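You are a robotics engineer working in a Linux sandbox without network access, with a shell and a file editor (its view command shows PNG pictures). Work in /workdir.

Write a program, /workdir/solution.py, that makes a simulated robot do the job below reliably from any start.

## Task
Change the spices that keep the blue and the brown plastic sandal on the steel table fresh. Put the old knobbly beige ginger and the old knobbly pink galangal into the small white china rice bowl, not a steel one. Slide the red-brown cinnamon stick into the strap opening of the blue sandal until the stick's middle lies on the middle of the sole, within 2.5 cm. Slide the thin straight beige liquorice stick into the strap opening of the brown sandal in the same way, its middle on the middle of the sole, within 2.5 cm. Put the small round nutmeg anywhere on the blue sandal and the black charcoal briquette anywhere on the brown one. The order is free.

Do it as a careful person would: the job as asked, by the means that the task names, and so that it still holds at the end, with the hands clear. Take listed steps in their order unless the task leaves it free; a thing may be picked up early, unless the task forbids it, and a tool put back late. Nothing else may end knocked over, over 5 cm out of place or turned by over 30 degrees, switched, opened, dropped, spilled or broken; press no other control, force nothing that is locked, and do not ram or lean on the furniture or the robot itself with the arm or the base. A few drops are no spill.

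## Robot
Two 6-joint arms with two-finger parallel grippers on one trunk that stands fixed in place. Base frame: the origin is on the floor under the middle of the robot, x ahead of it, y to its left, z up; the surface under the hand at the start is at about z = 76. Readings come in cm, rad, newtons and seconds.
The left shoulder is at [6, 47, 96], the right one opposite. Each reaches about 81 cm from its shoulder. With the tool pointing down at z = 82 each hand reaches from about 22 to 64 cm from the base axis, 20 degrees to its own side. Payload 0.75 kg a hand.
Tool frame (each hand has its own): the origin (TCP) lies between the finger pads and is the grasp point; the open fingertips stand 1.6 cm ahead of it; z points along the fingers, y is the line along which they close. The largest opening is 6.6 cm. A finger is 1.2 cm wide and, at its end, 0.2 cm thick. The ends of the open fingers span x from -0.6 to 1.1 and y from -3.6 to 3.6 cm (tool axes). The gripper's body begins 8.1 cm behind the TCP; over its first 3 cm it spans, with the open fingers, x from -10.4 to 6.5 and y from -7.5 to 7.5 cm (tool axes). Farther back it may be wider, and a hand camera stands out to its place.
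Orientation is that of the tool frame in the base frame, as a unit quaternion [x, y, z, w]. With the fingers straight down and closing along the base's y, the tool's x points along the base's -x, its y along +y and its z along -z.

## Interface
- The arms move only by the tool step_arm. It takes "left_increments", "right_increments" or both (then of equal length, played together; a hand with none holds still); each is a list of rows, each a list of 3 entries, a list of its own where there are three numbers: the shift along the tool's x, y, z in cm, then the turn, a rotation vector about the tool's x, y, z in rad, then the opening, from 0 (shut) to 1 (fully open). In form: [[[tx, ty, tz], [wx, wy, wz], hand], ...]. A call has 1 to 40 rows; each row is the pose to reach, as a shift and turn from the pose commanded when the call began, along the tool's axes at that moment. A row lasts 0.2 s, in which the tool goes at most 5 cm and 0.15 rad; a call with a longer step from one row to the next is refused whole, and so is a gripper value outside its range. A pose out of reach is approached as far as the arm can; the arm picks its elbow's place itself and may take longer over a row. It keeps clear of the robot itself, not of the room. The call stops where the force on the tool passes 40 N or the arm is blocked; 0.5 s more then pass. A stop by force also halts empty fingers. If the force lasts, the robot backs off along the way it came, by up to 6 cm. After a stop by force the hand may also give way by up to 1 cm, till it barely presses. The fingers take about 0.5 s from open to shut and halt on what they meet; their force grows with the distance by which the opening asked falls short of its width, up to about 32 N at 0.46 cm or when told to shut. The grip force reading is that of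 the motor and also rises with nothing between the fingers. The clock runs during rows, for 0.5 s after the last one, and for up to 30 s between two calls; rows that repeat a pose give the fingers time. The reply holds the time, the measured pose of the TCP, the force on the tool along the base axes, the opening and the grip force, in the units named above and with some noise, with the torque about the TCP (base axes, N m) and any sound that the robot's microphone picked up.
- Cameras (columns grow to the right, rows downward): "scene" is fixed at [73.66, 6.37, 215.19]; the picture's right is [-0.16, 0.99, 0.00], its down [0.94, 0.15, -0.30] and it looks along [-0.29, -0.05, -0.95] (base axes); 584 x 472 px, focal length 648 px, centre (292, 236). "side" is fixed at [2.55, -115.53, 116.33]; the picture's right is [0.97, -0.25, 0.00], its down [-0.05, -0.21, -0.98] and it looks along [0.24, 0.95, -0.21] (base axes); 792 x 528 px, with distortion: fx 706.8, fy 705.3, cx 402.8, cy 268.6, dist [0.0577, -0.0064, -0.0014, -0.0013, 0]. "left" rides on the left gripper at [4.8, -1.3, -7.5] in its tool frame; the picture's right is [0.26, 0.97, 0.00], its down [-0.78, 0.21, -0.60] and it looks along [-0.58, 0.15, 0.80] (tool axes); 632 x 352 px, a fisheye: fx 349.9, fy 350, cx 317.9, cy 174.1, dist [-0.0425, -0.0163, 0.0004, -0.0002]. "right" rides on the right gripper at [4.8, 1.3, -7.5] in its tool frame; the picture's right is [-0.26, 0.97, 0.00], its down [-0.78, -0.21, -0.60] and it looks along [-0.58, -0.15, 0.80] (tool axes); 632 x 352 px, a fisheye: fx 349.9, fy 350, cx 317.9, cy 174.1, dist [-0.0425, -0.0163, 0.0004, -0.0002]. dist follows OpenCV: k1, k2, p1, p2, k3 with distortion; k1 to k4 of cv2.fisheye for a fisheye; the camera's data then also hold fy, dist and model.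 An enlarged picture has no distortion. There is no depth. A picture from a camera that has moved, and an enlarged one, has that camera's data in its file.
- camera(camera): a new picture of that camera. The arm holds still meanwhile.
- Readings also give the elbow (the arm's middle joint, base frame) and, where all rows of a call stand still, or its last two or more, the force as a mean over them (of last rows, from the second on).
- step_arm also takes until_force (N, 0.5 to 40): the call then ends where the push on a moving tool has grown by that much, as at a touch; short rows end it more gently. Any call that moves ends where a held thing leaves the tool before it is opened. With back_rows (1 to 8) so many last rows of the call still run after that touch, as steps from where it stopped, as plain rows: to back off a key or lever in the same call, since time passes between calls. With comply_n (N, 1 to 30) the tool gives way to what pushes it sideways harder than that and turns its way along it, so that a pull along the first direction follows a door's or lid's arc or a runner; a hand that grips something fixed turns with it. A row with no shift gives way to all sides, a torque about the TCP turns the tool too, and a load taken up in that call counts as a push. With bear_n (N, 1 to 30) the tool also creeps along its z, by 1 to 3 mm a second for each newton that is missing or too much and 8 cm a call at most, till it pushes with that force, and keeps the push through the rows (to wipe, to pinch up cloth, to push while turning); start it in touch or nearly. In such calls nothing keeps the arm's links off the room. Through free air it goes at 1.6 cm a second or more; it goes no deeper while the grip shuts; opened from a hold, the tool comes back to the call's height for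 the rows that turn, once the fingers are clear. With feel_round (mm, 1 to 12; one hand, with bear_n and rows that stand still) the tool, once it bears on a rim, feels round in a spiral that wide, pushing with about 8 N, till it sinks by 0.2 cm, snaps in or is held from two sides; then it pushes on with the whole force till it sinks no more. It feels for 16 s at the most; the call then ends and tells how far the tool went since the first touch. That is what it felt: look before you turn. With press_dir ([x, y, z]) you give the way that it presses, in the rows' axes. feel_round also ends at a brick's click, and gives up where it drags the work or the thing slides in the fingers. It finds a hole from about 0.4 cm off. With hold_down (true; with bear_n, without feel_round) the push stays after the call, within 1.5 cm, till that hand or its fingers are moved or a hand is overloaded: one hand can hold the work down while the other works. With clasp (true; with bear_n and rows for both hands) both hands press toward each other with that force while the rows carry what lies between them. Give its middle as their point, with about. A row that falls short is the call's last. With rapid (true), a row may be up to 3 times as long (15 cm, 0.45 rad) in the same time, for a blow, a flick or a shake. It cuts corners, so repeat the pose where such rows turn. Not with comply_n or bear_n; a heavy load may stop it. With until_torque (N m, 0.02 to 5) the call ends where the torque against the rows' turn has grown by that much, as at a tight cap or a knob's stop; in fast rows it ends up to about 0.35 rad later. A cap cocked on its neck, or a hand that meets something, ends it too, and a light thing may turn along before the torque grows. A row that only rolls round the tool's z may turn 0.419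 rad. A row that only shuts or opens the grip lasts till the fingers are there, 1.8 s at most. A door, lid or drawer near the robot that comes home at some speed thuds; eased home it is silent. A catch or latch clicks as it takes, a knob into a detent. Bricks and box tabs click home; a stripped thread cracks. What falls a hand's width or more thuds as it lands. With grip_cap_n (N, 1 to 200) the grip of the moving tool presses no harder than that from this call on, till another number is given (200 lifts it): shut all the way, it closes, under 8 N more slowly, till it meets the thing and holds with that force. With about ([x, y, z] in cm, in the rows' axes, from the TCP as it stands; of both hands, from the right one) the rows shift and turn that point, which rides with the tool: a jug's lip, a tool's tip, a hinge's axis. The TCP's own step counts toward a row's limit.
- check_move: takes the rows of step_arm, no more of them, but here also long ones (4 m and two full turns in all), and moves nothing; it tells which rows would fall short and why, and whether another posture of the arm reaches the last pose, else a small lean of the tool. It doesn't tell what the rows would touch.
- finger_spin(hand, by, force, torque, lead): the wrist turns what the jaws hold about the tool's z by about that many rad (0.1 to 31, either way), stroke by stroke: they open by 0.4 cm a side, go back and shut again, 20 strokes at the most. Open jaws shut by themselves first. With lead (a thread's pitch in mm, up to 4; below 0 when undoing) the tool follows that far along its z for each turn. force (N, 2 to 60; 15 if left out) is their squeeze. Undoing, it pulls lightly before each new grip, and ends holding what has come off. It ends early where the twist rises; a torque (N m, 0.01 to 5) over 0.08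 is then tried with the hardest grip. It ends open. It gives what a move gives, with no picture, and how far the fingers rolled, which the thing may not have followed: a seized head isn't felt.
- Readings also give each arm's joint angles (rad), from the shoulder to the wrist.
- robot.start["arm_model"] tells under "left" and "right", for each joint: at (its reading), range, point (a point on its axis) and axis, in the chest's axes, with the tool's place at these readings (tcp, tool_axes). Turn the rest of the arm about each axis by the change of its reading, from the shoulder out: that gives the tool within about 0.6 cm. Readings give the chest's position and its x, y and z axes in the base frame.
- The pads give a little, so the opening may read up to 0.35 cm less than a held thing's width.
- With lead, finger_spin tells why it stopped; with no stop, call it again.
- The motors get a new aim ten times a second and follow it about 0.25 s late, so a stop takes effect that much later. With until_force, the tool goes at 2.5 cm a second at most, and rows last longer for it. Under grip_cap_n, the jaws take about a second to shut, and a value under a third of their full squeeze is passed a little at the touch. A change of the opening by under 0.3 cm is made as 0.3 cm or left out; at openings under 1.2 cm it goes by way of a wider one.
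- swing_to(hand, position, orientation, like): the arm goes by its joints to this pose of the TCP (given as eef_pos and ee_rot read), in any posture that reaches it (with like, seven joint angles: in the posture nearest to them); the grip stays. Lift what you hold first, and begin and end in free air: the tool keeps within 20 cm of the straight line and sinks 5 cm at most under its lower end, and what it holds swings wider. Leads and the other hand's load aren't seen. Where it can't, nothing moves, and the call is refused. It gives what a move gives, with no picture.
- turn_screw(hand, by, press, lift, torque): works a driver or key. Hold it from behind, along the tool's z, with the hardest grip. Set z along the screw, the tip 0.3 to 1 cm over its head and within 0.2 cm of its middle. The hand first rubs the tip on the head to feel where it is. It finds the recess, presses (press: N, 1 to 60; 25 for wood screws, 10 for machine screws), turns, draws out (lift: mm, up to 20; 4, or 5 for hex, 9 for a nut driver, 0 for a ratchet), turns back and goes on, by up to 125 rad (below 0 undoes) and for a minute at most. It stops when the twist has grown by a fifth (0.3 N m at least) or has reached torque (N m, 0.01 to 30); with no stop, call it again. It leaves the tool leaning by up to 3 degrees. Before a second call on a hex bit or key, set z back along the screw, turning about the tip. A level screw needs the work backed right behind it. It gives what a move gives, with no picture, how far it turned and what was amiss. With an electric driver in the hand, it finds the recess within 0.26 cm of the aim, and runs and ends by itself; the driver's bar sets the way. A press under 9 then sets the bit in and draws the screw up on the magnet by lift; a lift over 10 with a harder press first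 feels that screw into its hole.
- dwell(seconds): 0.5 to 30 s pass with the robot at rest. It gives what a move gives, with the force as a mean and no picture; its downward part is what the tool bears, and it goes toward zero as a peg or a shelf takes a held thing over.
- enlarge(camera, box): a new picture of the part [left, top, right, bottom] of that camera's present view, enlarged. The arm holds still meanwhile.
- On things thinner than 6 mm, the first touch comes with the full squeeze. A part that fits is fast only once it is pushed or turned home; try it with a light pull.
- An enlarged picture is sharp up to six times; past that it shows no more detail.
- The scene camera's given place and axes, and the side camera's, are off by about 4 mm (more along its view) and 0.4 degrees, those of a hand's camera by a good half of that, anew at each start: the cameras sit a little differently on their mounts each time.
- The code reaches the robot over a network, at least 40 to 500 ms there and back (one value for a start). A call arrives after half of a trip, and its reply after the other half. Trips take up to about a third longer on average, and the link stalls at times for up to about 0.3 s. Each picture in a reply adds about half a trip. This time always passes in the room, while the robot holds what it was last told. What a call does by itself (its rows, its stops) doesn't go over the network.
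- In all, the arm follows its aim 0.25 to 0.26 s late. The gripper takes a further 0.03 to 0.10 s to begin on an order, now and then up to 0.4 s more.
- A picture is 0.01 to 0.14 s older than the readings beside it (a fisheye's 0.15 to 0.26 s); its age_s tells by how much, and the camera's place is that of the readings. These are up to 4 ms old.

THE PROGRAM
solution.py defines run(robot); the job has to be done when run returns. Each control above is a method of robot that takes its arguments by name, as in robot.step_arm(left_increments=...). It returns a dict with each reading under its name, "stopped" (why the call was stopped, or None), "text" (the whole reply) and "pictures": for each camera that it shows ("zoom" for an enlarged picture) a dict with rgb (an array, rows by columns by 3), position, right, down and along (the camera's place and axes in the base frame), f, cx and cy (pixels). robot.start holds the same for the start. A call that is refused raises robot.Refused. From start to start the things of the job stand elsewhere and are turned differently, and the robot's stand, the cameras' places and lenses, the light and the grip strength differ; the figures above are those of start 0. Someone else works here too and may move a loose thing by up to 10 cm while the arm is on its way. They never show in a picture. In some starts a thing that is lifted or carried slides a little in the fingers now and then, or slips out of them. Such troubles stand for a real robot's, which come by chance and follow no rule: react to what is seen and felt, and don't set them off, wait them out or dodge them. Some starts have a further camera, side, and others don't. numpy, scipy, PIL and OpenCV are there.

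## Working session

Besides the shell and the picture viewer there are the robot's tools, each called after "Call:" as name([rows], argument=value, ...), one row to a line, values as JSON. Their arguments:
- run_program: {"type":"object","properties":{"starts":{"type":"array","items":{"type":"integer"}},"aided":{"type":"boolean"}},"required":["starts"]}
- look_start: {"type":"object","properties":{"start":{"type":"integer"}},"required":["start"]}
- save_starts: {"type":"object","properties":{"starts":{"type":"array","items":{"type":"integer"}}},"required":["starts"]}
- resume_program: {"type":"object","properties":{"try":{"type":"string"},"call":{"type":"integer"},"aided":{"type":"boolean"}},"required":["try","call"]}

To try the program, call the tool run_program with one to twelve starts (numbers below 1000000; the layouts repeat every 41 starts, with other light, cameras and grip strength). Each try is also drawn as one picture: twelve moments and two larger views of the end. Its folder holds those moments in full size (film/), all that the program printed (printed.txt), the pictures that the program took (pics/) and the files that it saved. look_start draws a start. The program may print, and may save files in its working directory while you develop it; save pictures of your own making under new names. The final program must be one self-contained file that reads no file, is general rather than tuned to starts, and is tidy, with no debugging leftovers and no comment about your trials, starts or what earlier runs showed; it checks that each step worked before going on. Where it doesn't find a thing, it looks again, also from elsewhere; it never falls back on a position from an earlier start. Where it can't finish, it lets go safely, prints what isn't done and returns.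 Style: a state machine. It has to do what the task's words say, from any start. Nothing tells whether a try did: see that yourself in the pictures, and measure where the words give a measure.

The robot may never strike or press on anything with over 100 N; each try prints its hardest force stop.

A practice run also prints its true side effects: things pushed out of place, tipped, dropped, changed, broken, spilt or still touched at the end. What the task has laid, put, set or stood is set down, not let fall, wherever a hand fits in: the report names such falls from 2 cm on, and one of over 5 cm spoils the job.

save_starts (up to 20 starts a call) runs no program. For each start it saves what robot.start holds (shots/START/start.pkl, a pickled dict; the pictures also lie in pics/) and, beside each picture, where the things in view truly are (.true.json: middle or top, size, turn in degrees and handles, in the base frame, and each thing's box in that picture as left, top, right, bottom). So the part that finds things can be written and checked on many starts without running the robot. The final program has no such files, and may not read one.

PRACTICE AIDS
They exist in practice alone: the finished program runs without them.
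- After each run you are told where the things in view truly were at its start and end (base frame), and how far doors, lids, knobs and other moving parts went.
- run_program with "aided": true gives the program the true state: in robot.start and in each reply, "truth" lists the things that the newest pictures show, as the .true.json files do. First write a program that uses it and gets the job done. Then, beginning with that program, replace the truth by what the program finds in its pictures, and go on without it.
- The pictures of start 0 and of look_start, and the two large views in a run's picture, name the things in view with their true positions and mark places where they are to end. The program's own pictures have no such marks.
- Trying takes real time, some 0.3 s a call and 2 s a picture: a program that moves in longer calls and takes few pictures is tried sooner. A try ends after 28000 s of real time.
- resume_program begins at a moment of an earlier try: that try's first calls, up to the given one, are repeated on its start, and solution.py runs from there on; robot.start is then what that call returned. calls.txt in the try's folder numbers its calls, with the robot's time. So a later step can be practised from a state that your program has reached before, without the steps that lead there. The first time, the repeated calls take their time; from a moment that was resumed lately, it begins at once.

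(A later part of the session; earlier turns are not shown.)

```bash
cd /workdir && cat src/p2_space.py
```

```text
# ------------------------------------------------------------------------------------------------
# Free space
# ------------------------------------------------------------------------------------------------

WHEEL_HEIGHT, WHEEL_RADIUS = TABLE + 28.5, 17.0

# Parts of the machines, in x and y from the wheel's middle or the shaver's spindle, z above the table.
# Boxes: two corners.  Rods: two ends and a radius.  Discs: middle, axis, radius, half thickness.
PRESS = {"boxes": [((-15, 1.7, 0), (9.5, 23.7, 1.7)), ((-5.2, 4.2, 0), (5.2, 21.4, 36)),
                   ((-26.5, 8.2, 23.5), (30, 17.2, 27.3)), ((-16, 8.5, 0), (-5, 17, 11.5))],
         "rods": [((0, 0, 11.5), (0, -6.1, 11.5), 1.4), ((-5, 5, 14), (-18, 8.7, 24), 0.6),
                  ((-5, 20.5, 14), (-18, 16.7, 24), 0.6)],
         "discs": [((0, 0, 28.5), 1, 18.0, 1.1)]}
SHAVER = {"boxes": [((-12, -10.8, 0), (12, 10.8, 1.7)), ((-1.5, -13, 37), (9, 8, 44)),
                    ((-11, -70, 0), (25, -20, 32))],
          "rods": [((0, 0, 30), (0, 0, 48), 1.3), ((-3, 0, 47), (3, 0, 47), 3.0),
                   ((6.5, 9.3, 0), (6.5, 9.3, 17), 1.7), ((6.5, 9.3, 17), (6.5, 6.5, 24), 1.7),
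                   ((6.5, 6.5, 24), (6.5, 6.5, 42), 1.9), ((6.5, -8, 0), (6.5, -8, 42), 3.0),
                   ((0, -13, 29), (0, -22, 29), 2.0)],
          "discs": [((-1.5, 0, 7), 2, 8.8, 2.0), ((-1.5, 0, 3.5), 2, 7.3, 1.5), ((0, 0, 19.1), 2, 5.7, 3.6),
                    ((0, 0, 30.5), 2, 4.2, 1.0), ((0, -13.4, 40), 1, 13.0, 1.3)]}
PLATFORM = ((-30, -62, -10), (18, 62, 7.5))


def outside(*gaps):
    """Signed distance from a shape whose extent along each of its axes is passed by these gaps."""
    widest = gaps[0]
    for gap in gaps[1:]:
        widest = np.maximum(widest, gap)
    return np.sqrt(sum(np.maximum(gap, 0) ** 2 for gap in gaps)) + np.minimum(widest, 0)


def segment_distance(coords, a, b):
    a, line = np.asarray(a, float), np.subtract(b, a)
    share = np.clip(sum((c - s) * d for c, s, d in zip(coords, a, line)) / max(line @ line, 1e-9), 0, 1)
    return np.sqrt(sum((c - s - share * d) ** 2 for c, s, d in zip(coords, a, line)))


def sandal_frame(sandal, x, y):
    c, s = np.cos(sandal.yaw), np.sin(sandal.yaw)
    return c * (x - sandal.x) + s * (y - sandal.y), c * (y - sandal.y) - s * (x - sandal.x)


def sole_gap(sandal, x, y):
    """How far a point lies outside the sole's outline; below zero on the sole."""
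    along, across = sandal_frame(sandal, x, y)
    return np.maximum(np.abs(along) - 12.75, np.abs(across) - np.interp(along, *HALF_SOLE[:-2].T))


class Space:
    """A grid of the distance to the nearest obstacle; table and soles are reckoned apart."""

    ORIGIN, SIZE, STEP, RANGE = np.array([4.0, -82.0, TABLE - 1]), (84, 160, 62), 0.7, 8.0

    def __init__(self, grid=None):
        shape = tuple(int(s / self.STEP) for s in self.SIZE)
        self.grid = np.full(shape, self.RANGE, np.float32) if grid is None else grid.copy()
        self.sandals = []

    def stamp(self, low, high, distance, margin=0.0):
        first = np.maximum(((np.asarray(low) - self.RANGE - self.ORIGIN) / self.STEP).astype(int), 0)
        last = np.minimum(((np.asarray(high) + self.RANGE - self.ORIGIN) / self.STEP).astype(int) + 1,
                          self.grid.shape)
        if np.all(last > first):
            coords = np.ix_(*[(o + self.STEP * np.arange(a, b)).astype(np.float32)
                              for o, a, b in zip(self.ORIGIN, first, last)])
            part = self.grid[tuple(slice(a, b) for a, b in zip(first, last))]
            np.minimum(part, distance(*coords) - margin, out=part, casting="unsafe")

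    def add_box(self, low, high, margin):
        self.stamp(low, high, lambda *c: outside(*[np.maximum(a - v, v - b) for v, a, b in zip(c, low, high)]),
                   margin)

    def add_rod(self, a, b, radius, margin=0.0):
        self.stamp(np.minimum(a, b) - radius, np.maximum(a, b) + radius,
                   lambda *c: segment_distance(c, a, b) - radius, margin)

    def add_disc(self, centre, axis, radius, half, margin):
        def distance(*coords):
            offs = [v - c for v, c in zip(coords, centre)]
            along = offs.pop(axis)
            return outside(np.hypot(*offs) - radius, np.abs(along) - half)
        extent = np.where(np.arange(3) == axis, half, radius)
        self.stamp(centre - extent, centre + extent, distance, margin)

    def add_machine(self, parts, xy, margin=0.6):
        base = np.array([xy[0], xy[1], TABLE])
        for low, high in parts.get("boxes", ()):
            self.add_box(base + low, base + high, margin)
        for a, b, radius in parts.get("rods", ()):
            self.add_rod(base + a, base + b, radius, margin)
        for centre, axis, radius, half in parts.get("discs", ()):
            self.add_disc(base + centre, axis, radius, half, margin)

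    def add_thing(self, thing):
        base = np.array([thing.x, thing.y, TABLE])
        if thing.name in SANDALS:
            def strap(x, y, z):
                along, across = sandal_frame(thing, x, y)
                arch = outside(np.abs(across) - 2.3, z - (SOLE + STRAP_HEIGHT - 2.5)) - 2.5
                return outside(arch, np.maximum(STRAP_FROM - along, along - STRAP_TO))
            self.stamp(base - (9, 9, 0), base + (9, 9, 6), strap, 0.1)
            self.sandals.append(thing)
        elif thing.name == "bowl":
            def wall(x, y, z):
                coords = np.hypot(x - thing.x, y - thing.y), z - TABLE
                return np.min([segment_distance(coords, a, b) for a, b in zip(BOWL_WALL, BOWL_WALL[1:])], 0)
            self.stamp(base - (5.4, 5.4, 0), base + (5.4, 5.4, 5.6), wall, 0.25)
        elif thing.upright:
            self.add_disc(thing.centre, 2, 2.0, 4.5, 0.5)
        else:
            balls = thing.balls()
            reach = balls[-1, 0] * thing.axis
            self.add_rod(thing.centre - reach, thing.centre + reach, balls[0, 3], 0.1)

    def add_arm(self, arm, q):
        centres, radii = arm.balls(q[None], FULL_OPENING)
        for centre, radius in zip(centres[0], radii):
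            if radius > 1:
                self.add_rod(centre, centre, radius, 2.0)
        self.add_rod(arm.shoulder, arm.frames(q)[2], 4.0, 2.0)

    def distance(self, points):
        index = np.moveaxis((points - self.ORIGIN) / self.STEP, -1, 0)
        return ndimage.map_coordinates(self.grid, index, order=1, mode="nearest")

    def sole_distance(self, points):
        x, y, z = np.moveaxis(points, -1, 0)
        return np.min([outside(sole_gap(s, x, y), z - SOLE) for s in self.sandals]
                      + [np.full(x.shape, self.RANGE)], 0)

    def clearance(self, arm, q, opening, load=None, floor=None):
        """The least room round the arm; finger tips and load may touch what is no higher than floor."""
        points, radii = arm.balls(np.atleast_2d(q), opening, load)
        table, soles = points[..., 2] - TABLE, self.sole_distance(points)
        if floor is not None:
            low = arm.TIPS + (0 if load is None else len(load))
            table[:, :low] = self.RANGE
            if floor > TABLE + 1:
                soles[:, :low] = self.RANGE
        room = (np.minimum(self.distance(points), np.minimum(table, soles)) - radii).min(1)
        return np.minimum(room, 3 * arm.self_clearance(np.atleast_2d(q)))


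# ------------------------------------------------------------------------------------------------
# Ways through free space
# ------------------------------------------------------------------------------------------------

JOINT_SWEEP = np.array([55, 55, 40, 20, 20, 11])  # about how far the hand goes for 1 rad of each joint
TRAVEL_HEIGHT = TABLE + 16


def joint_line(a, b, step=1.2):
    return np.linspace(a, b, int(norm((b - a) * JOINT_SWEEP) / step) + 2)


class Wayfinder:
    """Finds a way in joint space: up, across and down if that is free, else by two random trees."""

    def __init__(self, space, arm, opening, load=None):
        self.arm = arm
        self.room = lambda q: space.clearance(arm, q, opening, load)
        self.rng = np.random.default_rng(0)

    def rise(self, q):
        """Joint angles that take the hand from q toward the travel height, as far as it is free."""
        pos, rot = self.arm.pose(q)
        best, best_gain = q[None], 0.0
        inward = (self.arm.shoulder - pos) * (1, 1, 0) / norm((self.arm.shoulder - pos)[:2])
        for way in (UP, UP - rot[:, 2], UP + inward, -rot[:, 2], 0.5 * UP + inward):
            points = pos + np.arange(13)[:, None] * way / norm(way)
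            qs, ok = self.arm.solve(points, rot)
            room = self.room(qs)
            ok &= (room >= np.minimum(room[0] - 0.1, 2.5)) & (points[:, 2] <= TRAVEL_HEIGHT + 1)
            ok[1:] &= np.abs(np.diff(qs, axis=0)).max(1) < 0.3
            ok[0] = True
            count = len(ok) if ok.all() else int(np.argmin(ok))
            gain = points[count - 1, 2] - pos[2] + 2 * (min(room[count - 1], 3) - min(room[0], 3))
            if gain > best_gain + 0.5:
                best, best_gain = np.vstack([q, qs[1:count]]), gain
        return best

    def find(self, start, goal):
        """Joint angles from start to goal in small steps, or None."""
        out, back = self.rise(start), self.rise(goal)
        for margin, rounds in ((3.0, 150), (1.8, 300), (0.7, 600)):
            middle = self.connect(out[-1], back[-1], margin, rounds)
            if middle is not None:
                corners = np.vstack([out[:-1], middle, back[-2::-1]]) if len(back) > 1 \
                    else np.vstack([out[:-1], middle])
                return np.vstack([start] + [joint_line(a, b, 0.5)[1:] for a, b in zip(corners, corners[1:])])
        return None

    def connect(self, start, goal, margin, rounds):
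        ends = np.array([start, goal])
        end_room = self.room(ends) - 0.15
        end_pos = self.arm.pose(ends)[0]
        lowest = min(end_pos[:, 2].min(), TRAVEL_HEIGHT) - (3.5 - margin) * 2

        def free(a, b):
            """The part of the line from a toward b that is free."""
            qs = joint_line(a, b)
            away = norm((qs[:, None] - ends) * JOINT_SWEEP)
            need = np.minimum(margin, (end_room + 0.1 * np.maximum(away - 2, 0)).min(1))
            ok = (self.room(qs) >= need) & (self.arm.pose(qs)[0][:, 2] >= lowest)
            return qs if ok.all() else qs[:max(int(np.argmin(ok)) - 1, 0)]

        def joined(a, b):
            part = free(a, b)
            return len(part) > 0 and np.allclose(part[-1], b)

        if joined(start, goal):
            return ends
        low = np.maximum(ends.min(0) - (0.3, 0.7, 0.2, 0.6, 0.5, 1.0), self.arm.low)
        high = np.minimum(ends.max(0) + (0.3, 0.1, 0.8, 0.6, 0.5, 1.0), self.arm.high)
        trees = [([start], [0]), ([goal], [0])]
        for count in range(rounds):
            aim = self.rng.uniform(low, high)
            for second, (nodes, parents) in enumerate(trees[::1 if count % 2 else -1]):
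                near = int(np.argmin(norm((np.array(nodes) - aim) * JOINT_SWEEP)))
                part = free(nodes[near], aim)
                if len(part) < 2:
                    break
                nodes.append(part[-1])
                parents.append(near)
                if second and np.allclose(part[-1], aim):
                    return self.shorten(self.branch(*trees[0])[::-1] + self.branch(*trees[1])[1:], joined)
                aim = part[-1]
        return None

    @staticmethod
    def branch(nodes, parents):
        index = [len(nodes) - 1]
        while index[-1]:
            index.append(parents[index[-1]])
        return [nodes[i] for i in index]

    def shorten(self, corners, joined):
        path = np.vstack([corners[0]] + [joint_line(a, b, 4.0)[1:] for a, b in zip(corners, corners[1:])])
        for _ in range(60):
            i, j = np.sort(self.rng.integers(len(path), size=2))
            if j > i + 1 and joined(path[i], path[j]):
                path = np.vstack([path[:i], joint_line(path[i], path[j], 4.0), path[j + 1:]])
        return path
```

```bash
cd /workdir && cat src/p3_plan.py; cat dev/tp.py
```

```text
# ------------------------------------------------------------------------------------------------
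# Grasps and places
# ------------------------------------------------------------------------------------------------

class Batch:
    """A dataclass of arrays with one row for each candidate."""

    def take(self, index):
        return replace(self, **{k: v[index] for k, v in vars(self).items() if isinstance(v, np.ndarray)})


@dataclass
class Grasps(Batch):
    """Tool poses in the frame of the thing as it lies in the hand.

    On the table that frame is the thing's own, turned by `spin`; the shutting fingers turn it further
    by `skew` about `anchor`.  `way_out` leads from the grasp to where the hand hovers."""
    spin: np.ndarray
    skew: np.ndarray
    anchor: np.ndarray
    pos: np.ndarray
    rot: np.ndarray
    way_out: np.ndarray
    opening: np.ndarray
    cost: np.ndarray

    def route(self, thing):
        """TCP points (..., 3, 3) and tool axes from the grasp on this thing out to the hover."""
        heading = turn(2, thing.yaw + self.spin + self.skew)
        pos = thing.centre + apply(turn(2, thing.yaw + self.spin), self.anchor) + apply(heading, self.pos - self.anchor)
        points = pos[..., None, :] + apply(heading[..., None, :, :], self.way_out)
        return points, np.broadcast_to((heading @ self.rot)[..., None, :, :], points.shape + (3,))

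    def load(self, thing):
        """The thing's spheres in the tool frame, for a single grasp."""
        balls = thing.balls()
        return np.column_stack([(balls[:, :3] - self.pos) @ self.rot, balls[:, 3]])


@dataclass
class Places(Batch):
    """Poses in which a thing may be let go: its middle, its axes and the height of what bears it.

    A stick comes in along `slide`, from where its nose is still clear of the strap, and may start
    with its nose raised by `nose_up`."""
    pos: np.ndarray
    rot: np.ndarray
    cost: np.ndarray
    floor: float
    slide: np.ndarray = None
    nose_up: np.ndarray = None

    def route(self, thing, grasp):
        """TCP points and tool axes from the place out to the hover, for a single grasp."""
        rot = self.rot @ grasp.rot
        pos = self.pos + apply(self.rot, grasp.pos)
        sunk = self.floor + tip_depth(rot, release_opening(thing)) - 0.25 - pos[..., 2]
        pos = pos + np.maximum(sunk, 0)[..., None] * UP
        if self.slide is None:
            points = pos[..., None, :] + way_out(rot, 1.5 if thing.name not in ROOTS else 2.5)
            return points, np.broadcast_to(rot[..., None, :, :], points.shape + (3,))
        across = np.cross(self.slide, UP)
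        raised = Rotation.from_rotvec(across * (self.nose_up / norm(across))[..., None]).as_matrix()
        grip = apply(self.rot, grasp.anchor - grasp.pos)
        start = pos + grip - apply(raised, grip) - self.slide
        return (np.stack([pos, pos + 0.6 * UP, start + 0.8 * UP, start + 5 * UP], -2),
                np.stack([rot, rot, raised @ rot, raised @ rot], -3))


def way_out(rot, lift, level=0.0):
    """Offsets of the TCP: none, up by lift, then back along the tool (or level, as that goes to 1)."""
    back = -rot[..., 2] * (1 - np.multiply.outer(level, 0.8 * UP))
    up = np.broadcast_to(np.multiply.outer(lift, UP), back.shape)
    return np.stack([0 * up, up, up + 4.5 * back / norm(back)[..., None]], -2)


def tip_depth(rot, opening):
    """How far the lowest corner of the finger tips lies under the TCP."""
    down = -rot[..., 2, :]
    return (down[..., 0] * FINGER_MIDDLE + 0.6 * np.abs(down[..., 0]) + down[..., 2] * FINGER_TIP
            + (opening / 2 + 0.2) * np.abs(down[..., 1]))


def release_opening(thing):
    return min(thing.shape.width + (2.2 if thing.name in ROOTS else 1.5), FULL_OPENING)


def sample(wide, count, *ranges):
    """Values for some parameters, each given as (usual values, widest range or list of values)."""
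    if not wide:
        return combinations(*[usual for usual, _ in ranges])
    rng = np.random.default_rng(1)
    return np.array([rng.choice(span, count) if isinstance(span, list) else rng.uniform(*span, count)
                     for _, span in ranges], float)


def grasps_for(thing, wide):
    """The usual grasps of a thing, or a wide choice for tight spots."""
    s, rad, count = thing.shape, np.radians, 40000
    none, half_turns = ((0,), [0]), ((0, 180), [0, 180])
    any_turn, openings = (range(0, 360, 15), (0, 360)), (s.openings, (s.openings[1] - 0.4, FULL_OPENING))
    if thing.name in STICKS:
        end = -s.length / 2
        ranges = (half_turns, none, half_turns, (range(-50, 51, 10), list(range(-50, 51, 4))), ((0, -8, 8), [0, -8, 8]),
                  (s.openings, list(s.openings)), ((end + 1.3,), [end + 1.3, end + 1.0]), none)
        depth, gap, least_bite, count = 1.25, 0.0, 0.18, 3000
    elif thing.upright:
        ranges = (any_turn, none, none, (range(-70, 71, 10), (-88, 88)), ((0,), (-12, 12)),
                  openings, none, ((2.6,), (0, 3)))
        depth, gap, least_bite = 0.3, 0.0, -np.inf
    elif thing.name == "nutmeg":
        ranges = (any_turn, none, none, (range(-40, 41, 10), (-55, 55)), ((0, -8, 8), (-15, 15)),
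                  (s.openings, (3.2, 4.8)), none, none)
        depth, gap, least_bite = 0.7, 0.1, 0.3
    else:
        ranges = (half_turns, ((0, -12, 12, -24, 24), (-48, 48)), none, (range(-60, 61, 10), (-72, 72)),
                  ((0, -8, 8), (-18, 18)), openings, ((0,), (1.2 - s.length / 2, s.length / 2 - 1.2)), none)
        depth, gap, least_bite = 0.7, 0.15, 0.3
    spin, skew, flip, pitch, roll, opening, along, height, low = sample(wide, count, *ranges, ((0,), [0, 0, 1]))
    spin, skew, flip, pitch, roll = rad([spin, skew, flip, pitch, roll])
    anchor = np.stack([along, 0 * along, height], 1)
    rot = turn(0, roll) @ turn(1, pitch) @ FINGERS_DOWN @ turn(2, flip)
    pos = anchor - apply(rot, (FINGER_MIDDLE, 0, depth))
    sunk = gap + tip_depth(rot, opening) - pos[:, 2] - s.height / 2
    pos += ((sunk if thing.name in STICKS else np.maximum(sunk, 0)) / np.cos(roll))[:, None] * turn(0, roll)[..., 2]
    flat = turn(0, -roll)
    bite = tip_depth(flat @ rot, 0 * opening) - apply(flat, pos)[:, 2]
    pads = np.array([(FINGER_MIDDLE + side * (0.6 + 0.36 * back), y, FINGER_TIP - back)
                     for side in (-1, 0, 1) for y in (-0.5, 0.5) for back in (0, 1, 2, 3)])
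    pads = pads * np.stack([np.ones_like(opening), opening, np.ones_like(opening)], 1)[:, None]
    pads = anchor[:, None] + apply(turn(2, skew)[:, None], (pos - anchor)[:, None] + apply(rot[:, None], pads))
    balls = thing.balls()
    play = segment_distance(np.moveaxis(pads, -1, 0), balls[0, :3], balls[-1, :3]).min(1) - balls[0, 3]
    cost = 1.2 * pitch ** 2 + 20 * roll ** 2 + 4 * skew ** 2 + 0.3 * (flip > 0) + 0.3 * low
    cost += 2.5 * np.maximum(min(1.4, (s.openings[0] - 2 * balls[0, 3]) / 2) - play, 0) ** 2
    cost += 0.6 * np.maximum(s.openings[0] - opening, 0) / (s.openings[0] - s.openings[1])
    if thing.name in STICKS:
        cost += 2 * (1.3 - s.length / 2 - along)
    elif thing.upright:
        cost += 0.5 * np.abs(wrap(spin, np.pi / 3)) + 0.3 * np.abs(height - 2.6)
    else:
        cost += 0.5 * along ** 2 + 0.5 * wrap(spin, np.pi) ** 2
    grasps = Grasps(spin, skew, anchor, pos, rot, way_out(rot, 1.5 - low, low), opening, cost)
    return grasps.take((bite >= least_bite) & (play > 0.25))


def places_for(thing, things, wide):
    """The poses that put a thing where the task wants it."""
    s, goal, rad = thing.shape, things[GOAL[thing.name]], np.radians
    if thing.name in ROOTS:
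        yaw, roll, pitch = rad(combinations(range(0, 360, 15), (0, -20, 20), (0, -15, 15)))
        others = [things[n] for n in ROOTS if n != thing.name and n in things and in_bowl(things[n], goal)]
        height = TABLE + (4.7 if others else 3.0) + 2.5 * np.abs(pitch)
        pos = np.column_stack([np.tile(goal.xy, (len(yaw), 1)), height])
        return Places(pos, turn(2, yaw) @ turn(0, roll) @ turn(1, pitch), 3 * roll ** 2 + 10 * pitch ** 2, TABLE)
    if thing.name in STICKS:
        along, yaw, roll, nose_up, gap = sample(
            wide, 3000, ((0, -0.6), (-1.5, 0)), ((0, -10, 10), (-24, 24)), (range(-36, 37, 12), (-56, 56)),
            ((0,), (0, 11)), ((1.6,), (0.6, 1.6)))
        yaw, roll, nose_up = rad([yaw, roll, nose_up])
        pos = np.append(goal.xy, SOLE + s.height / 2) + along[:, None] * goal.axis
        slide = (along + s.length / 2 - STRAP_FROM + gap)[:, None] * goal.axis
        cost = 1.6 * along ** 2 + 14 * yaw ** 2 + 4 * roll ** 2 + 20 * nose_up ** 2 + (1.6 - gap) ** 2
        return Places(pos, turn(2, goal.yaw + yaw) @ turn(0, roll), cost, SOLE, slide, nose_up)
    if thing.fallen:
        spots = [(-8.6, 0, 0, goal.yaw + rad(a)) for a in (90, 270, 70, 250, 110, 290)]
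    else:
        spots = [(-8.4, 0, 0), (-7.4, 0, 0.4), (9.8, 0, 2.0 if thing.upright else 1.0)]
        if not thing.upright:
            spots += [(-6.2, 0, 0.6), (-4, 2.2, 1.5), (-4, -2.2, 1.5)]
        spots = [(*spot, rad(a)) for spot in spots for a in range(0, 360, 5 if wide else 15)]
    along, across, cost, yaw = np.array(spots).T
    pos = np.array([(*goal.to_world(a, b), SOLE + s.height / 2) for a, b in zip(along, across)])
    return Places(pos, turn(2, yaw), cost, SOLE)


def in_bowl(thing, bowl):
    return norm(thing.xy - bowl.xy) < 3.6


@dataclass
class Plan:
    """One carry: which arm takes the thing how, and where it lets go."""
    arm: Arm
    grasp: Grasps
    place: Places
    cost: float
    is_stop: bool = False


class Planner:
    """Chooses arm, grasp and place for a thing, with a stop on the table where one carry will not do."""

    STOP_COST, EASY = 4.0, 3.5

    def __init__(self, arms, spaces, things, table_edge):
        self.arms, self.spaces, self.things, self.table_edge = arms, spaces, things, table_edge

    def route_cost(self, arm, route, opening, floor, cost, limit, load=None, loaded_from=0):
        """Adds the cost of each route to `cost`; infinite where out of reach, not free or over the limit."""
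        q, ok = arm.solve(*route)
        cost = cost + arm.strain(q).max(1)
        alive = np.flatnonzero(ok.all(1) & (np.abs(np.diff(q, axis=1)).max((1, 2)) < 0.7) & (cost < limit))
        room, opening = np.full(len(q), np.inf), np.broadcast_to(opening, len(q))
        for i in range(q.shape[1]):
            if len(alive):
                room[alive] = np.minimum(room[alive], self.spaces[arm.name].clearance(
                    arm, q[alive, i], opening[alive], load if i >= loaded_from else None, floor))
                alive = alive[room[alive] > 0]
        out = np.full(len(q), np.inf)
        out[alive] = cost[alive] + 1.6 * np.maximum(1.8 - room[alive], 0) ** 2
        return out

    def best_place(self, arm, thing, grasp, places, limit=np.inf):
        """Cost and pose of the best of these places for one grasp."""
        places = places.take(places.cost < limit)
        if not len(places.cost):
            return np.inf, None
        route = places.route(thing, grasp)
        tilt = 0.5 * (1 + route[1][:, 0, 2, 2])
        loaded_from = 3 if places.slide is not None else 2 if thing.name in ROOTS else 0
        cost = self.route_cost(arm, route, release_opening(thing), places.floor, places.cost + tilt, limit,
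                               grasp.load(thing), loaded_from)
        index = int(np.argmin(cost))
        return cost[index], places.take(index)

    def direct(self, thing, places, wide, limit=np.inf):
        """The cheapest single carry under the limit, or None."""
        best, grasps = None, grasps_for(thing, wide)
        for arm in self.arms:
            if norm(places.pos[:, :2] - arm.shoulder[:2]).min() > arm.upper + arm.fore + arm.hand:
                continue
            costs = self.route_cost(arm, grasps.route(thing), grasps.opening, thing.floor, grasps.cost, limit)
            tried = []
            for index in np.argsort(costs):
                grasp = grasps.take(index)
                if costs[index] >= limit or len(tried) > 80:
                    break
                key = np.append(grasp.rot[2], 0.1 * grasp.anchor)
                if any(norm(key - other) < 0.025 for other in tried):
                    continue
                tried.append(key)
                cost, place = self.best_place(arm, thing, grasp, places, limit - costs[index])
                if costs[index] + cost < limit:
                    limit = costs[index] + cost
                    best = Plan(arm, grasp, place, limit)
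        return best

    def to_goal(self, thing, limit=np.inf):
        best = self.direct(thing, places_for(thing, self.things, False), False, limit)
        if best is None or best.cost > self.EASY:
            best = self.direct(thing, places_for(thing, self.things, True), True,
                               best.cost if best else limit) or best
        return best

    def free_spots(self, thing):
        """Points of bare table, the roomiest and those nearest to both shoulders first."""
        x, y = combinations(np.arange(self.table_edge + 6, 56, 1.5), np.arange(-30, 31, 1.5))
        points = np.column_stack([x, y, np.full(len(x), TABLE + 1.5)])
        room = np.min([np.minimum(s.distance(points), s.sole_distance(points)) for s in self.spaces.values()], 0)
        far = np.max([norm(points - arm.shoulder) for arm in self.arms], 0)
        cost = np.where(room > 4.0, np.maximum(7 - room, 0) ** 2 + 0.5 * np.maximum(far - 58, 0), np.inf)
        spots = []
        for index in np.argsort(cost):
            if np.isfinite(cost[index]) and all(norm(points[index, :2] - s) > 5 for s in spots):
                spots.append(points[index, :2])
        return [s for s in spots if norm(s - thing.xy) > 3][:4]

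    def stops(self, thing):
        """Places on the table, each costed with the carry from there to the goal."""
        rows = []
        for spot in self.free_spots(thing):
            for yaw in np.radians((0, 45, 90, 135) if thing.shape.length > 5 else (0,)):
                stop = replace(thing, x=spot[0], y=spot[1], yaw=yaw, floor=TABLE)
                onward = self.direct(stop, places_for(stop, self.things, False), False)
                if onward is None and yaw == 0:
                    onward = self.to_goal(stop)
                if onward:
                    turns = np.radians(np.arange(0, 360, 180 if thing.shape.length > 5 else 15))
                    rows += [(*stop.centre, yaw + t, onward.cost + self.STOP_COST) for t in turns]
        rows = np.array(rows).reshape(-1, 5)
        return Places(rows[:, :3], turn(2, rows[:, 3]), rows[:, 4], TABLE)

    def plan(self, thing, may_stop=True):
        best = self.to_goal(thing)
        if may_stop and (best is None or best.cost > self.STOP_COST + 1):
            stops = self.stops(thing)
            for wide in (False, True):
                if len(stops.cost) and (best is None or best.cost > self.STOP_COST + wide * self.EASY):
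                    first = self.direct(thing, stops, wide, best.cost if best else np.inf)
                    best = replace(first, is_stop=True) if first else best
        return best
import sys,time,pickle,json
exec(open('/workdir/src/p1_core.py').read()+open('/workdir/src/p2_space.py').read()+open('/workdir/src/p3_plan.py').read())
sys.path.insert(0,'/workdir/dev')
from geo import load, truth
np.set_printoptions(precision=2,suppress=True,linewidth=200)
NAMES={'ginger piece':'ginger','galangal piece':'galangal','cinnamon piece':'cinnamon','liquorice piece':'liquorice','nutmeg':'nutmeg','charcoal briquette':'charcoal','green-flowered rice bowl':'bowl'}
def true_things(i):
    L={}
    for c in('scene','side','left','right'):
        for t in truth(i,c): L[(t['name'],tuple(t['centre']))]=t
    T={};sand=[]
    for t in L.values():
        x,y,_=t['centre']
        if t['name'] in NAMES: T[NAMES[t['name']]]=Thing(NAMES[t['name']],x,y,np.radians(t['yaw']),t['foot_top_z'][0])
        if t['name']=='plastic sandal': sand.append(t)
        if t['name']=='sugar cane press wheel': hub=np.array([t['pivot'][0],t['pivot'][1]-1.2])
    for n,r in(('blue sandal','ginger'),('brown sandal','galangal')):
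        t=min(sand,key=lambda t:norm(T[r].xy-t['centre'][:2])); T[n]=Thing(n,*t['centre'][:2],np.radians(t['yaw']))
    return T,hub
def park(arm):
    rot=turn(2,-arm.sign*np.radians(60))@FINGERS_DOWN
    return arm.solve(np.array([24,-arm.sign*43,103.]),rot)[0]
if __name__=='__main__':
  for i in map(int,sys.argv[1:]):
    s=load(i); arms=[Arm(h,s) for h in('left','right')]; T,hub=true_things(i)
    t0=time.time(); fixed=Space(); fixed.add_machine(PRESS,hub); fixed.add_machine(SHAVER,hub+(-3,-59.3)); fixed.add_machine({'boxes':[PLATFORM]},(0,0))
    base={}
    for a,b in(arms,arms[::-1]):
        sp=Space(fixed.grid); sp.add_arm(b,park(b)); base[a.name]=sp
    out=[]
    for n in GOAL:
        for k in range(3):
            spaces={}
            for a in arms:
                sp=Space(base[a.name].grid)
                for m,t in T.items():
                    if m!=n and not(m in ROOTS and in_bowl(t,T['bowl'])): sp.add_thing(t)
                spaces[a.name]=sp
            P=Planner(arms,spaces,T,hub[0]-35.5).plan(T[n],k==0)
            if P is None: out.append(n[:3]+':NONE'); break
            g=P.grasp; a=P.arm; sp=spaces[a.name]; r0=g.route(T[n]); r1=P.place.route(T[n],g)
            q0=a.solve(*r0)[0]; q1=a.solve(*r1)[0]
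            w=Wayfinder(sp,a,g.opening).find(park(a),q0[-1]); w2=Wayfinder(sp,a,T[n].shape.width,g.load(T[n])).find(q0[-1],q1[-1])
            room=min(sp.clearance(a,q0,g.opening,None,T[n].floor).min(),sp.clearance(a,q1,release_opening(T[n]),None,P.place.floor).min())
            Q=P.place.rot; c=P.place.pos
            out.append('%s:%s%.1f/t%d/%.1f%s'%(n[:3],a.name[0],P.cost,np.degrees(np.arccos(-r0[1][0,2,2])),room,('' if w is not None else ' NOWAY1')+('' if w2 is not None else ' NOWAY2')))
            T[n]=replace(T[n],x=c[0],y=c[1],yaw=np.arctan2(Q[1,0],Q[0,0]),floor=P.place.floor)
            if not P.is_stop: break
    print(i,' '.join(out),'%.0fs'%(time.time()-t0),flush=True)
```

```bash
cd /workdir && cat dev/explib.py dev/e2.py dev/geo.py dev/m.py dev/mont.py dev/hard.py; cat shots/0/pics/*scene.true.json | head -c 3500
```

```text
import numpy as np, pickle, time
from scipy.spatial.transform import Rotation as Rot
LOG=[]
def keep(tag,r):
    d={k:v for k,v in r.items()}
    d['tag']=tag; LOG.append(d); return r
def dump():
    pickle.dump(LOG,open('log.pkl','wb'))
def pose(r,h):
    return np.array(r[h+'_eef_pos'],float), Rot.from_quat(r[h+'_ee_rot']).as_matrix()
DOWN=np.array([[-1,0,0],[0,1,0],[0,0,-1.]])
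def ori(yaw=0,tilt=0,az=0):
    a=np.radians(az); ax=np.array([np.sin(a),-np.cos(a),0])
    return Rot.from_rotvec(ax*np.radians(tilt)).as_matrix()@Rot.from_euler('z',yaw,degrees=True).as_matrix()@DOWN
class Ex:
    def __init__(s,robot):
        s.robot=robot; s.r=keep('start',robot.start); s.cmd={h:pose(s.r,h) for h in('left','right')}; s.g={'left':1.,'right':1.}
    def go(s,h,p,R,g=None,v=2.5,w=0.12,hold=1,tag='go',rel=False,**kw):
        p0,R0=pose(s.r,h) if rel else s.cmd[h]
        p=np.array(p,float)
        if g is not None: s.g[h]=g
        d=R0.T@(p-p0); rv=Rot.from_matrix(R0.T@R).as_rotvec()
        n=int(max(1,np.ceil(np.linalg.norm(d)/v),np.ceil(np.linalg.norm(rv)/w)))
        n=min(n,40-hold)
        rows=[[list(d*k/n),list(rv*k/n),s.g[h]] for k in list(range(1,n+1))+[n]*hold]
        s.r=keep(tag,s.robot.step_arm(**{h+'_increments':rows},**kw))
        s.cmd[h]=(p,R); LOG[-1]['cmd']=(h,p,R)
        pm,Rm=pose(s.r,h)
        print(tag,h,'cmd',p.round(2),'err',(pm-p).round(2),'rot',np.degrees(Rot.from_matrix(Rm@R.T).as_rotvec()).round(2),'F',s.r[h+'_ft_force'],'w',s.r[h+'_gripper_width'],s.r[h+'_gripper_force'],'t',s.r['clock'],s.r['stopped'],list(s.r.get('pictures',{})))
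        return s.r
    def cam(s,c,tag=None):
        r=keep(tag or c,s.robot.camera(camera=c)); return r
    def zoom(s,c,box,tag=None):
        r=keep(tag or 'zoom'+c,s.robot.enlarge(camera=c,box=[int(b) for b in box])); return r
    def zoomat(s,c,P,size,tag=None):
        pic=s.robot.start['pictures'][c]; v=np.array(P)-pic['position']; z=v@pic['along']
        u=pic['cx']+pic['f']*(v@pic['right'])/z; w=pic['cy']+pic['f']*(v@pic['down'])/z; r=size/2*pic['f']/z
        H,W=pic['rgb'].shape[:2]
        return s.zoom(c,[max(0,u-r),max(0,w-r),min(W,u+r),min(H,w+r)],tag)
def thing(r,n): 
    l=[t for t in r['truth'] if t['name'].startswith(n)]
    return l[0] if l else None
def reach(h,p,R):
    w=np.array(p)-19.98*R[:,2]-np.array([6,47 if h=='left' else -47,96]); d=np.linalg.norm(w)
    return 22<d<59
def run(robot):
    e=Ex(robot); rng=np.random.default_rng(1)
    try:
        wy=thing(robot.start,'sugar cane press wheel')['centre'][1]
        e.go('left',(20,28,104),ori(0)); e.go('right',(20,-28,104),ori(0))
        for h,n in (('right','cinn'),('left','liq')):
            c=np.array(thing(robot.start,n)['centre'])
            e.go(h,c+[0,0,14],ori(0)); e.cam(h); e.go(h,c+[0,0,4],ori(0),g=0.7); e.cam(h)
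            r=e.go(h,c+[0,0,-2],ori(0),v=0.3,until_force=4); 
            p,R=pose(r,h); e.cam(h)
            e.go(h,p,R,g=0,hold=5,rel=True,tag='grip'); e.cam(h)
            e.go(h,c+[0,0,16],ori(0),rel=True,tag='held'); e.cam(h)
            k=0
            while k<26:
                p=np.array([rng.uniform(28,66),rng.uniform(wy-42,wy-18),rng.uniform(88,93)])
                az=np.degrees(np.arctan2(p[1]-(47 if h=='left' else -47),p[0]-6))+rng.uniform(-30,30)
                R=ori(rng.uniform(-70,70),rng.choice([0,0,15,30,45]),az)
                if not reach(h,p,R): continue
                if h=='left' and p[0]>52: continue
                k+=1
                e.go(h,p+[0,0,3],R,tag='held',v=3); e.go(h,p,R,tag='held',v=1.5)
                print('   ',thing(e.r,n))
            e.go(h,c+[0,0,16],ori(0),tag='held')
            r=e.go(h,c+[0,0,4],ori(0)); r=e.go(h,c+[0,0,-2],ori(0),v=0.3,until_force=4)
            p,R=pose(r,h); e.go(h,p,R,g=0.6,hold=4,rel=True); e.go(h,p+[0,0,15],R,rel=True)
            e.go(h,(20,28 if h=='left' else -28,104),ori(0),rel=True,g=1)
    finally:
        dump()
import numpy as np, cv2, pickle, json
from scipy.spatial.transform import Rotation as Rot
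from scipy.optimize import least_squares
def camR(p): return np.stack([p['right'],p['down'],p['along']],1).astype(float)
def projc(p,V):
    f=p['f']; fy=p.get('fy',f)
    if p.get('model')=='fisheye':
        r=np.hypot(V[:,0],V[:,1]); t=np.arctan2(r,V[:,2]); k=p['dist']
        td=t*(1+k[0]*t**2+k[1]*t**4+k[2]*t**6+k[3]*t**8); s=td/np.maximum(r,1e-9)
        x,y=V[:,0]*s,V[:,1]*s
    else:
        x,y=V[:,0]/V[:,2],V[:,1]/V[:,2]
        if 'dist' in p:
            k1,k2,p1,p2,k3=p['dist']; r2=x*x+y*y; g=1+k1*r2+k2*r2**2+k3*r2**3
            x,y=x*g+2*p1*x*y+p2*(r2+2*x*x),y*g+p1*(r2+2*y*y)+2*p2*x*y
    return np.stack([p['cx']+f*x,p['cy']+fy*y],1)
def proj(p,P,C=None,R=None):
    C=np.array(p['position']) if C is None else C; R=camR(p) if R is None else R
    return projc(p,(np.atleast_2d(P)-C)@R)
def corners(t):
    s=np.array(t['size'])/2; c=np.array([[a,b,d] for a in(-1,1) for b in(-1,1) for d in(-1,1)])*s
    return Rot.from_euler('z',t['yaw'],degrees=True).apply(c)+t['centre']
def load(i): return pickle.load(open(f'/workdir/shots/{i}/start.pkl','rb'))
def truth(i,c): return json.load(open(f'/workdir/shots/{i}/pics/000_{c}.true.json'))['things']
J=[0,1,3,4,5,6]
def fk_model(m,q,chest=np.array([0,0,96.])):
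    R=np.eye(3); t=np.zeros(3); frames=[]
    for k,j in enumerate(J):
        a=np.array(m['axis'][j]); a/=np.linalg.norm(a); p=np.array(m['point'][j])
        frames.append((R@p+t+chest,R@a))
        Rj=Rot.from_rotvec(a*(q[k]-m['at'][j])).as_matrix()
        t=t+R@(p-Rj@p); R=R@Rj
    return R@np.array(m['tcp'])+t+chest, R@np.array(m['tool_axes']).T, frames
def qof(r,h): return np.array(r[h+'_joint angles'])[J]
def Rz(a): return Rot.from_rotvec([0,0,a]).as_matrix()
def Ry(a): return Rot.from_rotvec([0,a,0]).as_matrix()
def fk(h,q):
    s=-1 if h=='left' else 1
    p=np.array([6,-47*s,96.]); R=Rz(s*q[0])@Ry(q[1]); p1=p+R@[5.955,0,30]; R=R@Ry(q[2]); p2=p1+R@[0,0,30]
    R=R@Rz(s*q[3])@Ry(q[4])@Rz(s*q[5]); return p2+R@[0,0,19.98],R,p1,p2
def ik_near(h,p,R,q0):
    def f(q):
        a,B,_,_=fk(h,q); return np.r_[a-p,Rot.from_matrix(B@R.T).as_rotvec()*20]
    return least_squares(f,q0).x
import sys, cv2, numpy as np
# usage: m.py out cols scale files...
out,cols,sc=sys.argv[1],int(sys.argv[2]),float(sys.argv[3])
ims=[]
for f in sys.argv[4:]:
    i=cv2.imread(f)
    if sc!=1: i=cv2.resize(i,None,fx=sc,fy=sc,interpolation=cv2.INTER_AREA if sc<1 else cv2.INTER_CUBIC)
    cv2.putText(i,f.split('/')[-1][:-4],(4,14),0,0.45,(0,255,255),1); ims.append(i)
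h=max(i.shape[0] for i in ims); w=max(i.shape[1] for i in ims); rows=(len(ims)+cols-1)//cols
M=np.zeros((rows*h,cols*w,3),np.uint8)
for k,i in enumerate(ims): M[k//cols*h:k//cols*h+i.shape[0],k%cols*w:k%cols*w+i.shape[1]]=i
cv2.imwrite(out,M)
import pickle, numpy as np, cv2, sys
def load(i): return pickle.load(open(f'/workdir/shots/{i}/start.pkl','rb'))
def mont(ims, cols, name):
    h=max(i.shape[0] for i in ims); w=max(i.shape[1] for i in ims)
    rows=(len(ims)+cols-1)//cols
    M=np.zeros((rows*h,cols*w,3),np.uint8)
    for k,i in enumerate(ims):
        M[k//cols*h:k//cols*h+i.shape[0],k%cols*w:k%cols*w+i.shape[1]]=i
    cv2.imwrite(name,M[:,:,::-1])
if __name__=='__main__':
    cam=sys.argv[1]; ids=[int(a) for a in sys.argv[3:]]
    ims=[]
    for i in ids:
        im=load(i)['pictures'][cam]['rgb'].copy()
        cv2.putText(im,str(i),(5,20),0,0.7,(255,255,0),2); ims.append(im)
    mont(ims,3,sys.argv[2])
import sys; sys.path.insert(0,'/workdir/dev')
from tp import *
def setup(i,skip):
    s=load(i); arms=[Arm(h,s) for h in('left','right')]; T,hub=true_things(i)
    sp=Space(); sp.add_machine(PRESS,hub); sp.add_machine(SHAVER,hub+(-3,-59.3))
    for m,t in T.items():
        if m not in skip: sp.add_thing(t)
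    return arms,T,hub,sp
tilt,az,spin=combinations(np.radians(np.arange(0,86,5)),np.radians(np.arange(-180,180,7.5)),np.radians(np.arange(0,360,7.5)))
R=turn(2,az)@turn(1,-tilt)@FINGERS_DOWN@turn(2,spin)
def scan(i,n,skip,pt,axis,opening,floor,s0):
    arms,T,hub,sp=setup(i,skip)
    P=pt(T); a=axis(T)
    pos=P-apply(R,(0.25,0,s0)); pos[:,2]=np.maximum(pos[:,2],floor+tip_depth(R,opening))
    print(i,n,P,'hub',hub,'axis',np.degrees(np.arctan2(a[1],a[0])).round())
    for arm in arms:
        q,ok=arm.solve(pos,R); idx=np.where(ok)[0]
        if not len(idx): print('   ',arm.name,'out of reach'); continue
        room=sp.clearance(arm,q[idx],opening,None,floor)
        y=R[idx,:,1]; mis=np.degrees(np.arcsin(np.abs(y@a))); roll=np.degrees(np.arcsin(np.abs(y[:,2])))
        o=[]
        for mm,rr in((8,8),(30,8),(45,8),(90,8),(15,16),(30,16),(10,36),(25,36),(10,55),(25,55)):
            m=(mis<=mm)&(roll<=rr)
            if m.any():
                k=np.where(m)[0][np.argmax(room[m])]; o.append('m%d r%d: %.1f(t%d a%d)'%(mm,rr,room[k],np.degrees(tilt[idx[k]]),np.degrees(az[idx[k]])))
        print('   ',arm.name,' | '.join(o))
for i in (5,9,12): scan(i,'gal',['galangal'],lambda T:T['galangal'].centre,lambda T:T['galangal'].axis,4.2,SOLE,0.7)
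scan(14,'gin',['ginger'],lambda T:T['ginger'].centre,lambda T:T['ginger'].axis,4.8,SOLE,0.7)
for i,s in((5,'brown'),(6,'brown'),(9,'brown'),(12,'brown'),(14,'blue')):
    scan(i,'stick',['galangal','ginger','charcoal'],lambda T:np.r_[T[s+' sandal'].to_world(-3.2),SOLE+.5],lambda T:T[s+' sandal'].axis,2.0,SOLE,1.25)
for i in(20,22):
  for h in(2.6,0): scan(i,'cha%d'%h,['charcoal','galangal'],lambda T:T['charcoal'].centre+(0,0,h),lambda T:UP,5.4,TABLE,0.7)
{"time_s": 0.0, "things": [{"name": "ginger piece", "centre": [52.1, -12.2, 78.8], "size": [7.1, 3.9, 2.1], "yaw": 163.0, "tilt": 0, "foot_top_z": [77.8, 79.9], "box": [210, 296, 233, 328]}, {"name": "green-flowered rice bowl", "centre": [34.5, 23.1, 78.8], "size": [10.8, 10.3, 5.6], "yaw": 46.0, "tilt": 0, "foot_top_z": [76.0, 81.6], "box": [373, 231, 424, 278]}, {"name": "galangal piece", "centre": [44.0, 3.7, 78.9], "size": [6.1, 3.0, 2.3], "yaw": -180.0, "tilt": 0, "foot_top_z": [77.8, 80.1], "box": [295, 272, 309, 301]}, {"name": "cinnamon piece", "centre": [34.4, -23.7, 76.5], "size": [8.0, 1.5, 1.0], "yaw": -180.0, "tilt": 0, "foot_top_z": [76.0, 77.0], "box": [180, 211, 193, 246]}, {"name": "plastic sandal", "centre": [59.0, -14.4, 79.0], "size": [25.5, 10.2, 6.0], "yaw": -17.0, "tilt": 0, "foot_top_z": [76.0, 82.0], "box": [165, 286, 246, 403]}, {"name": "liquorice piece", "centre": [30.7, 4.8, 76.5], "size": [7.1, 1.5, 0.9], "yaw": -180.0, "tilt": 0, "foot_top_z": [76.0, 76.9], "box": [310, 216, 320, 247]}, {"name": "plastic sandal", "centre": [51.2, 4.0, 79.0], "size": [25.5, 10.2, 6.0], "yaw": 0.0, "tilt": 0, "foot_top_z": [76.0, 82.0], "box": [270, 262, 322, 382]}, {"name": "nutmeg", "centre": [27.5, -2.4, 76.9], "size": [2.6, 2.0, 1.9], "yaw": -127.0, "tilt": 0, "foot_top_z": [76.0, 77.9], "box": [281, 208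, 291, 218]}, {"name": "charcoal briquette", "centre": [51.2, 17.1, 80.5], "size": [4.0, 3.5, 9.0], "yaw": 88.0, "tilt": 0, "foot_top_z": [76.0, 85.0], "box": [349, 315, 371, 341]}, {"name": "sugar cane press wheel", "centre": [61.4, 20.1, 103.4], "handles": [[61.4, 16.0, 87.5]], "moves": "turns", "axis": [0.0, 1.0, 0.0], "pivot": [61.4, 21.5, 104.5], "now": 0.0, "shut_open": [0.0, 360.0], "box": [335, 265, 411, 472]}, {"name": "sugar cane press upper roller", "centre": [61.4, 33.0, 105.5], "moves": "turns", "axis": [0.0, 1.0, 0.0], "pivot": [61.4, 33.0, 105.5], "now": 0.0, "shut_open": [0.0, 360.0]}, {"name": "sugar cane press lower roller", "centre": [61.4, 33.0, 96.8], "moves": "turns", "axis": [0.0, 1.0, 0.0], "pivot": [61.4, 33.0, 96.8], "now": -0.0, "shut_open": [0.0, 360.0]}, {"name": "ice shaver spiked plate", "centre": [58.4, -39.0, 106.5], "moves": "turns", "axis": [0.0, 0.0, 1.0], "pivot": [58.4, -39.0, 106.5], "now": 0.0, "shut_open": [0.0, 360.0], "box": [22, 275, 63, 315]}, {"name": "glass mug", "centre": [51.6, 33.0, 82.2], "size": [11.6, 7.6, 10.0], "yaw": -180.0, "tilt": 0, "foot_top_z": [77.2, 87.2], "box": [426, 316, 439, 337]}, {"name": "ice shaver clamp", "centre": [58.4, -39.0, 119.4], "handles": [[58.4, -39.0, 124.0]], "moves": "slides", "axis": [0.0, 0.0, -1.0], "now": 0.0, "shut_open": [0.0, 8.5], "box": [0, 266, 43, 297]}, {"name": "green-flowered soup bowl", "centre": [56.9, -39.0, 81.1], "size": [17.6, 16.7, 7.5], "yaw": 90.0, "tilt": 0, "foot_top_z": [77.4, 84.9], "box": [59, 267, 127, 353]}]}
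```

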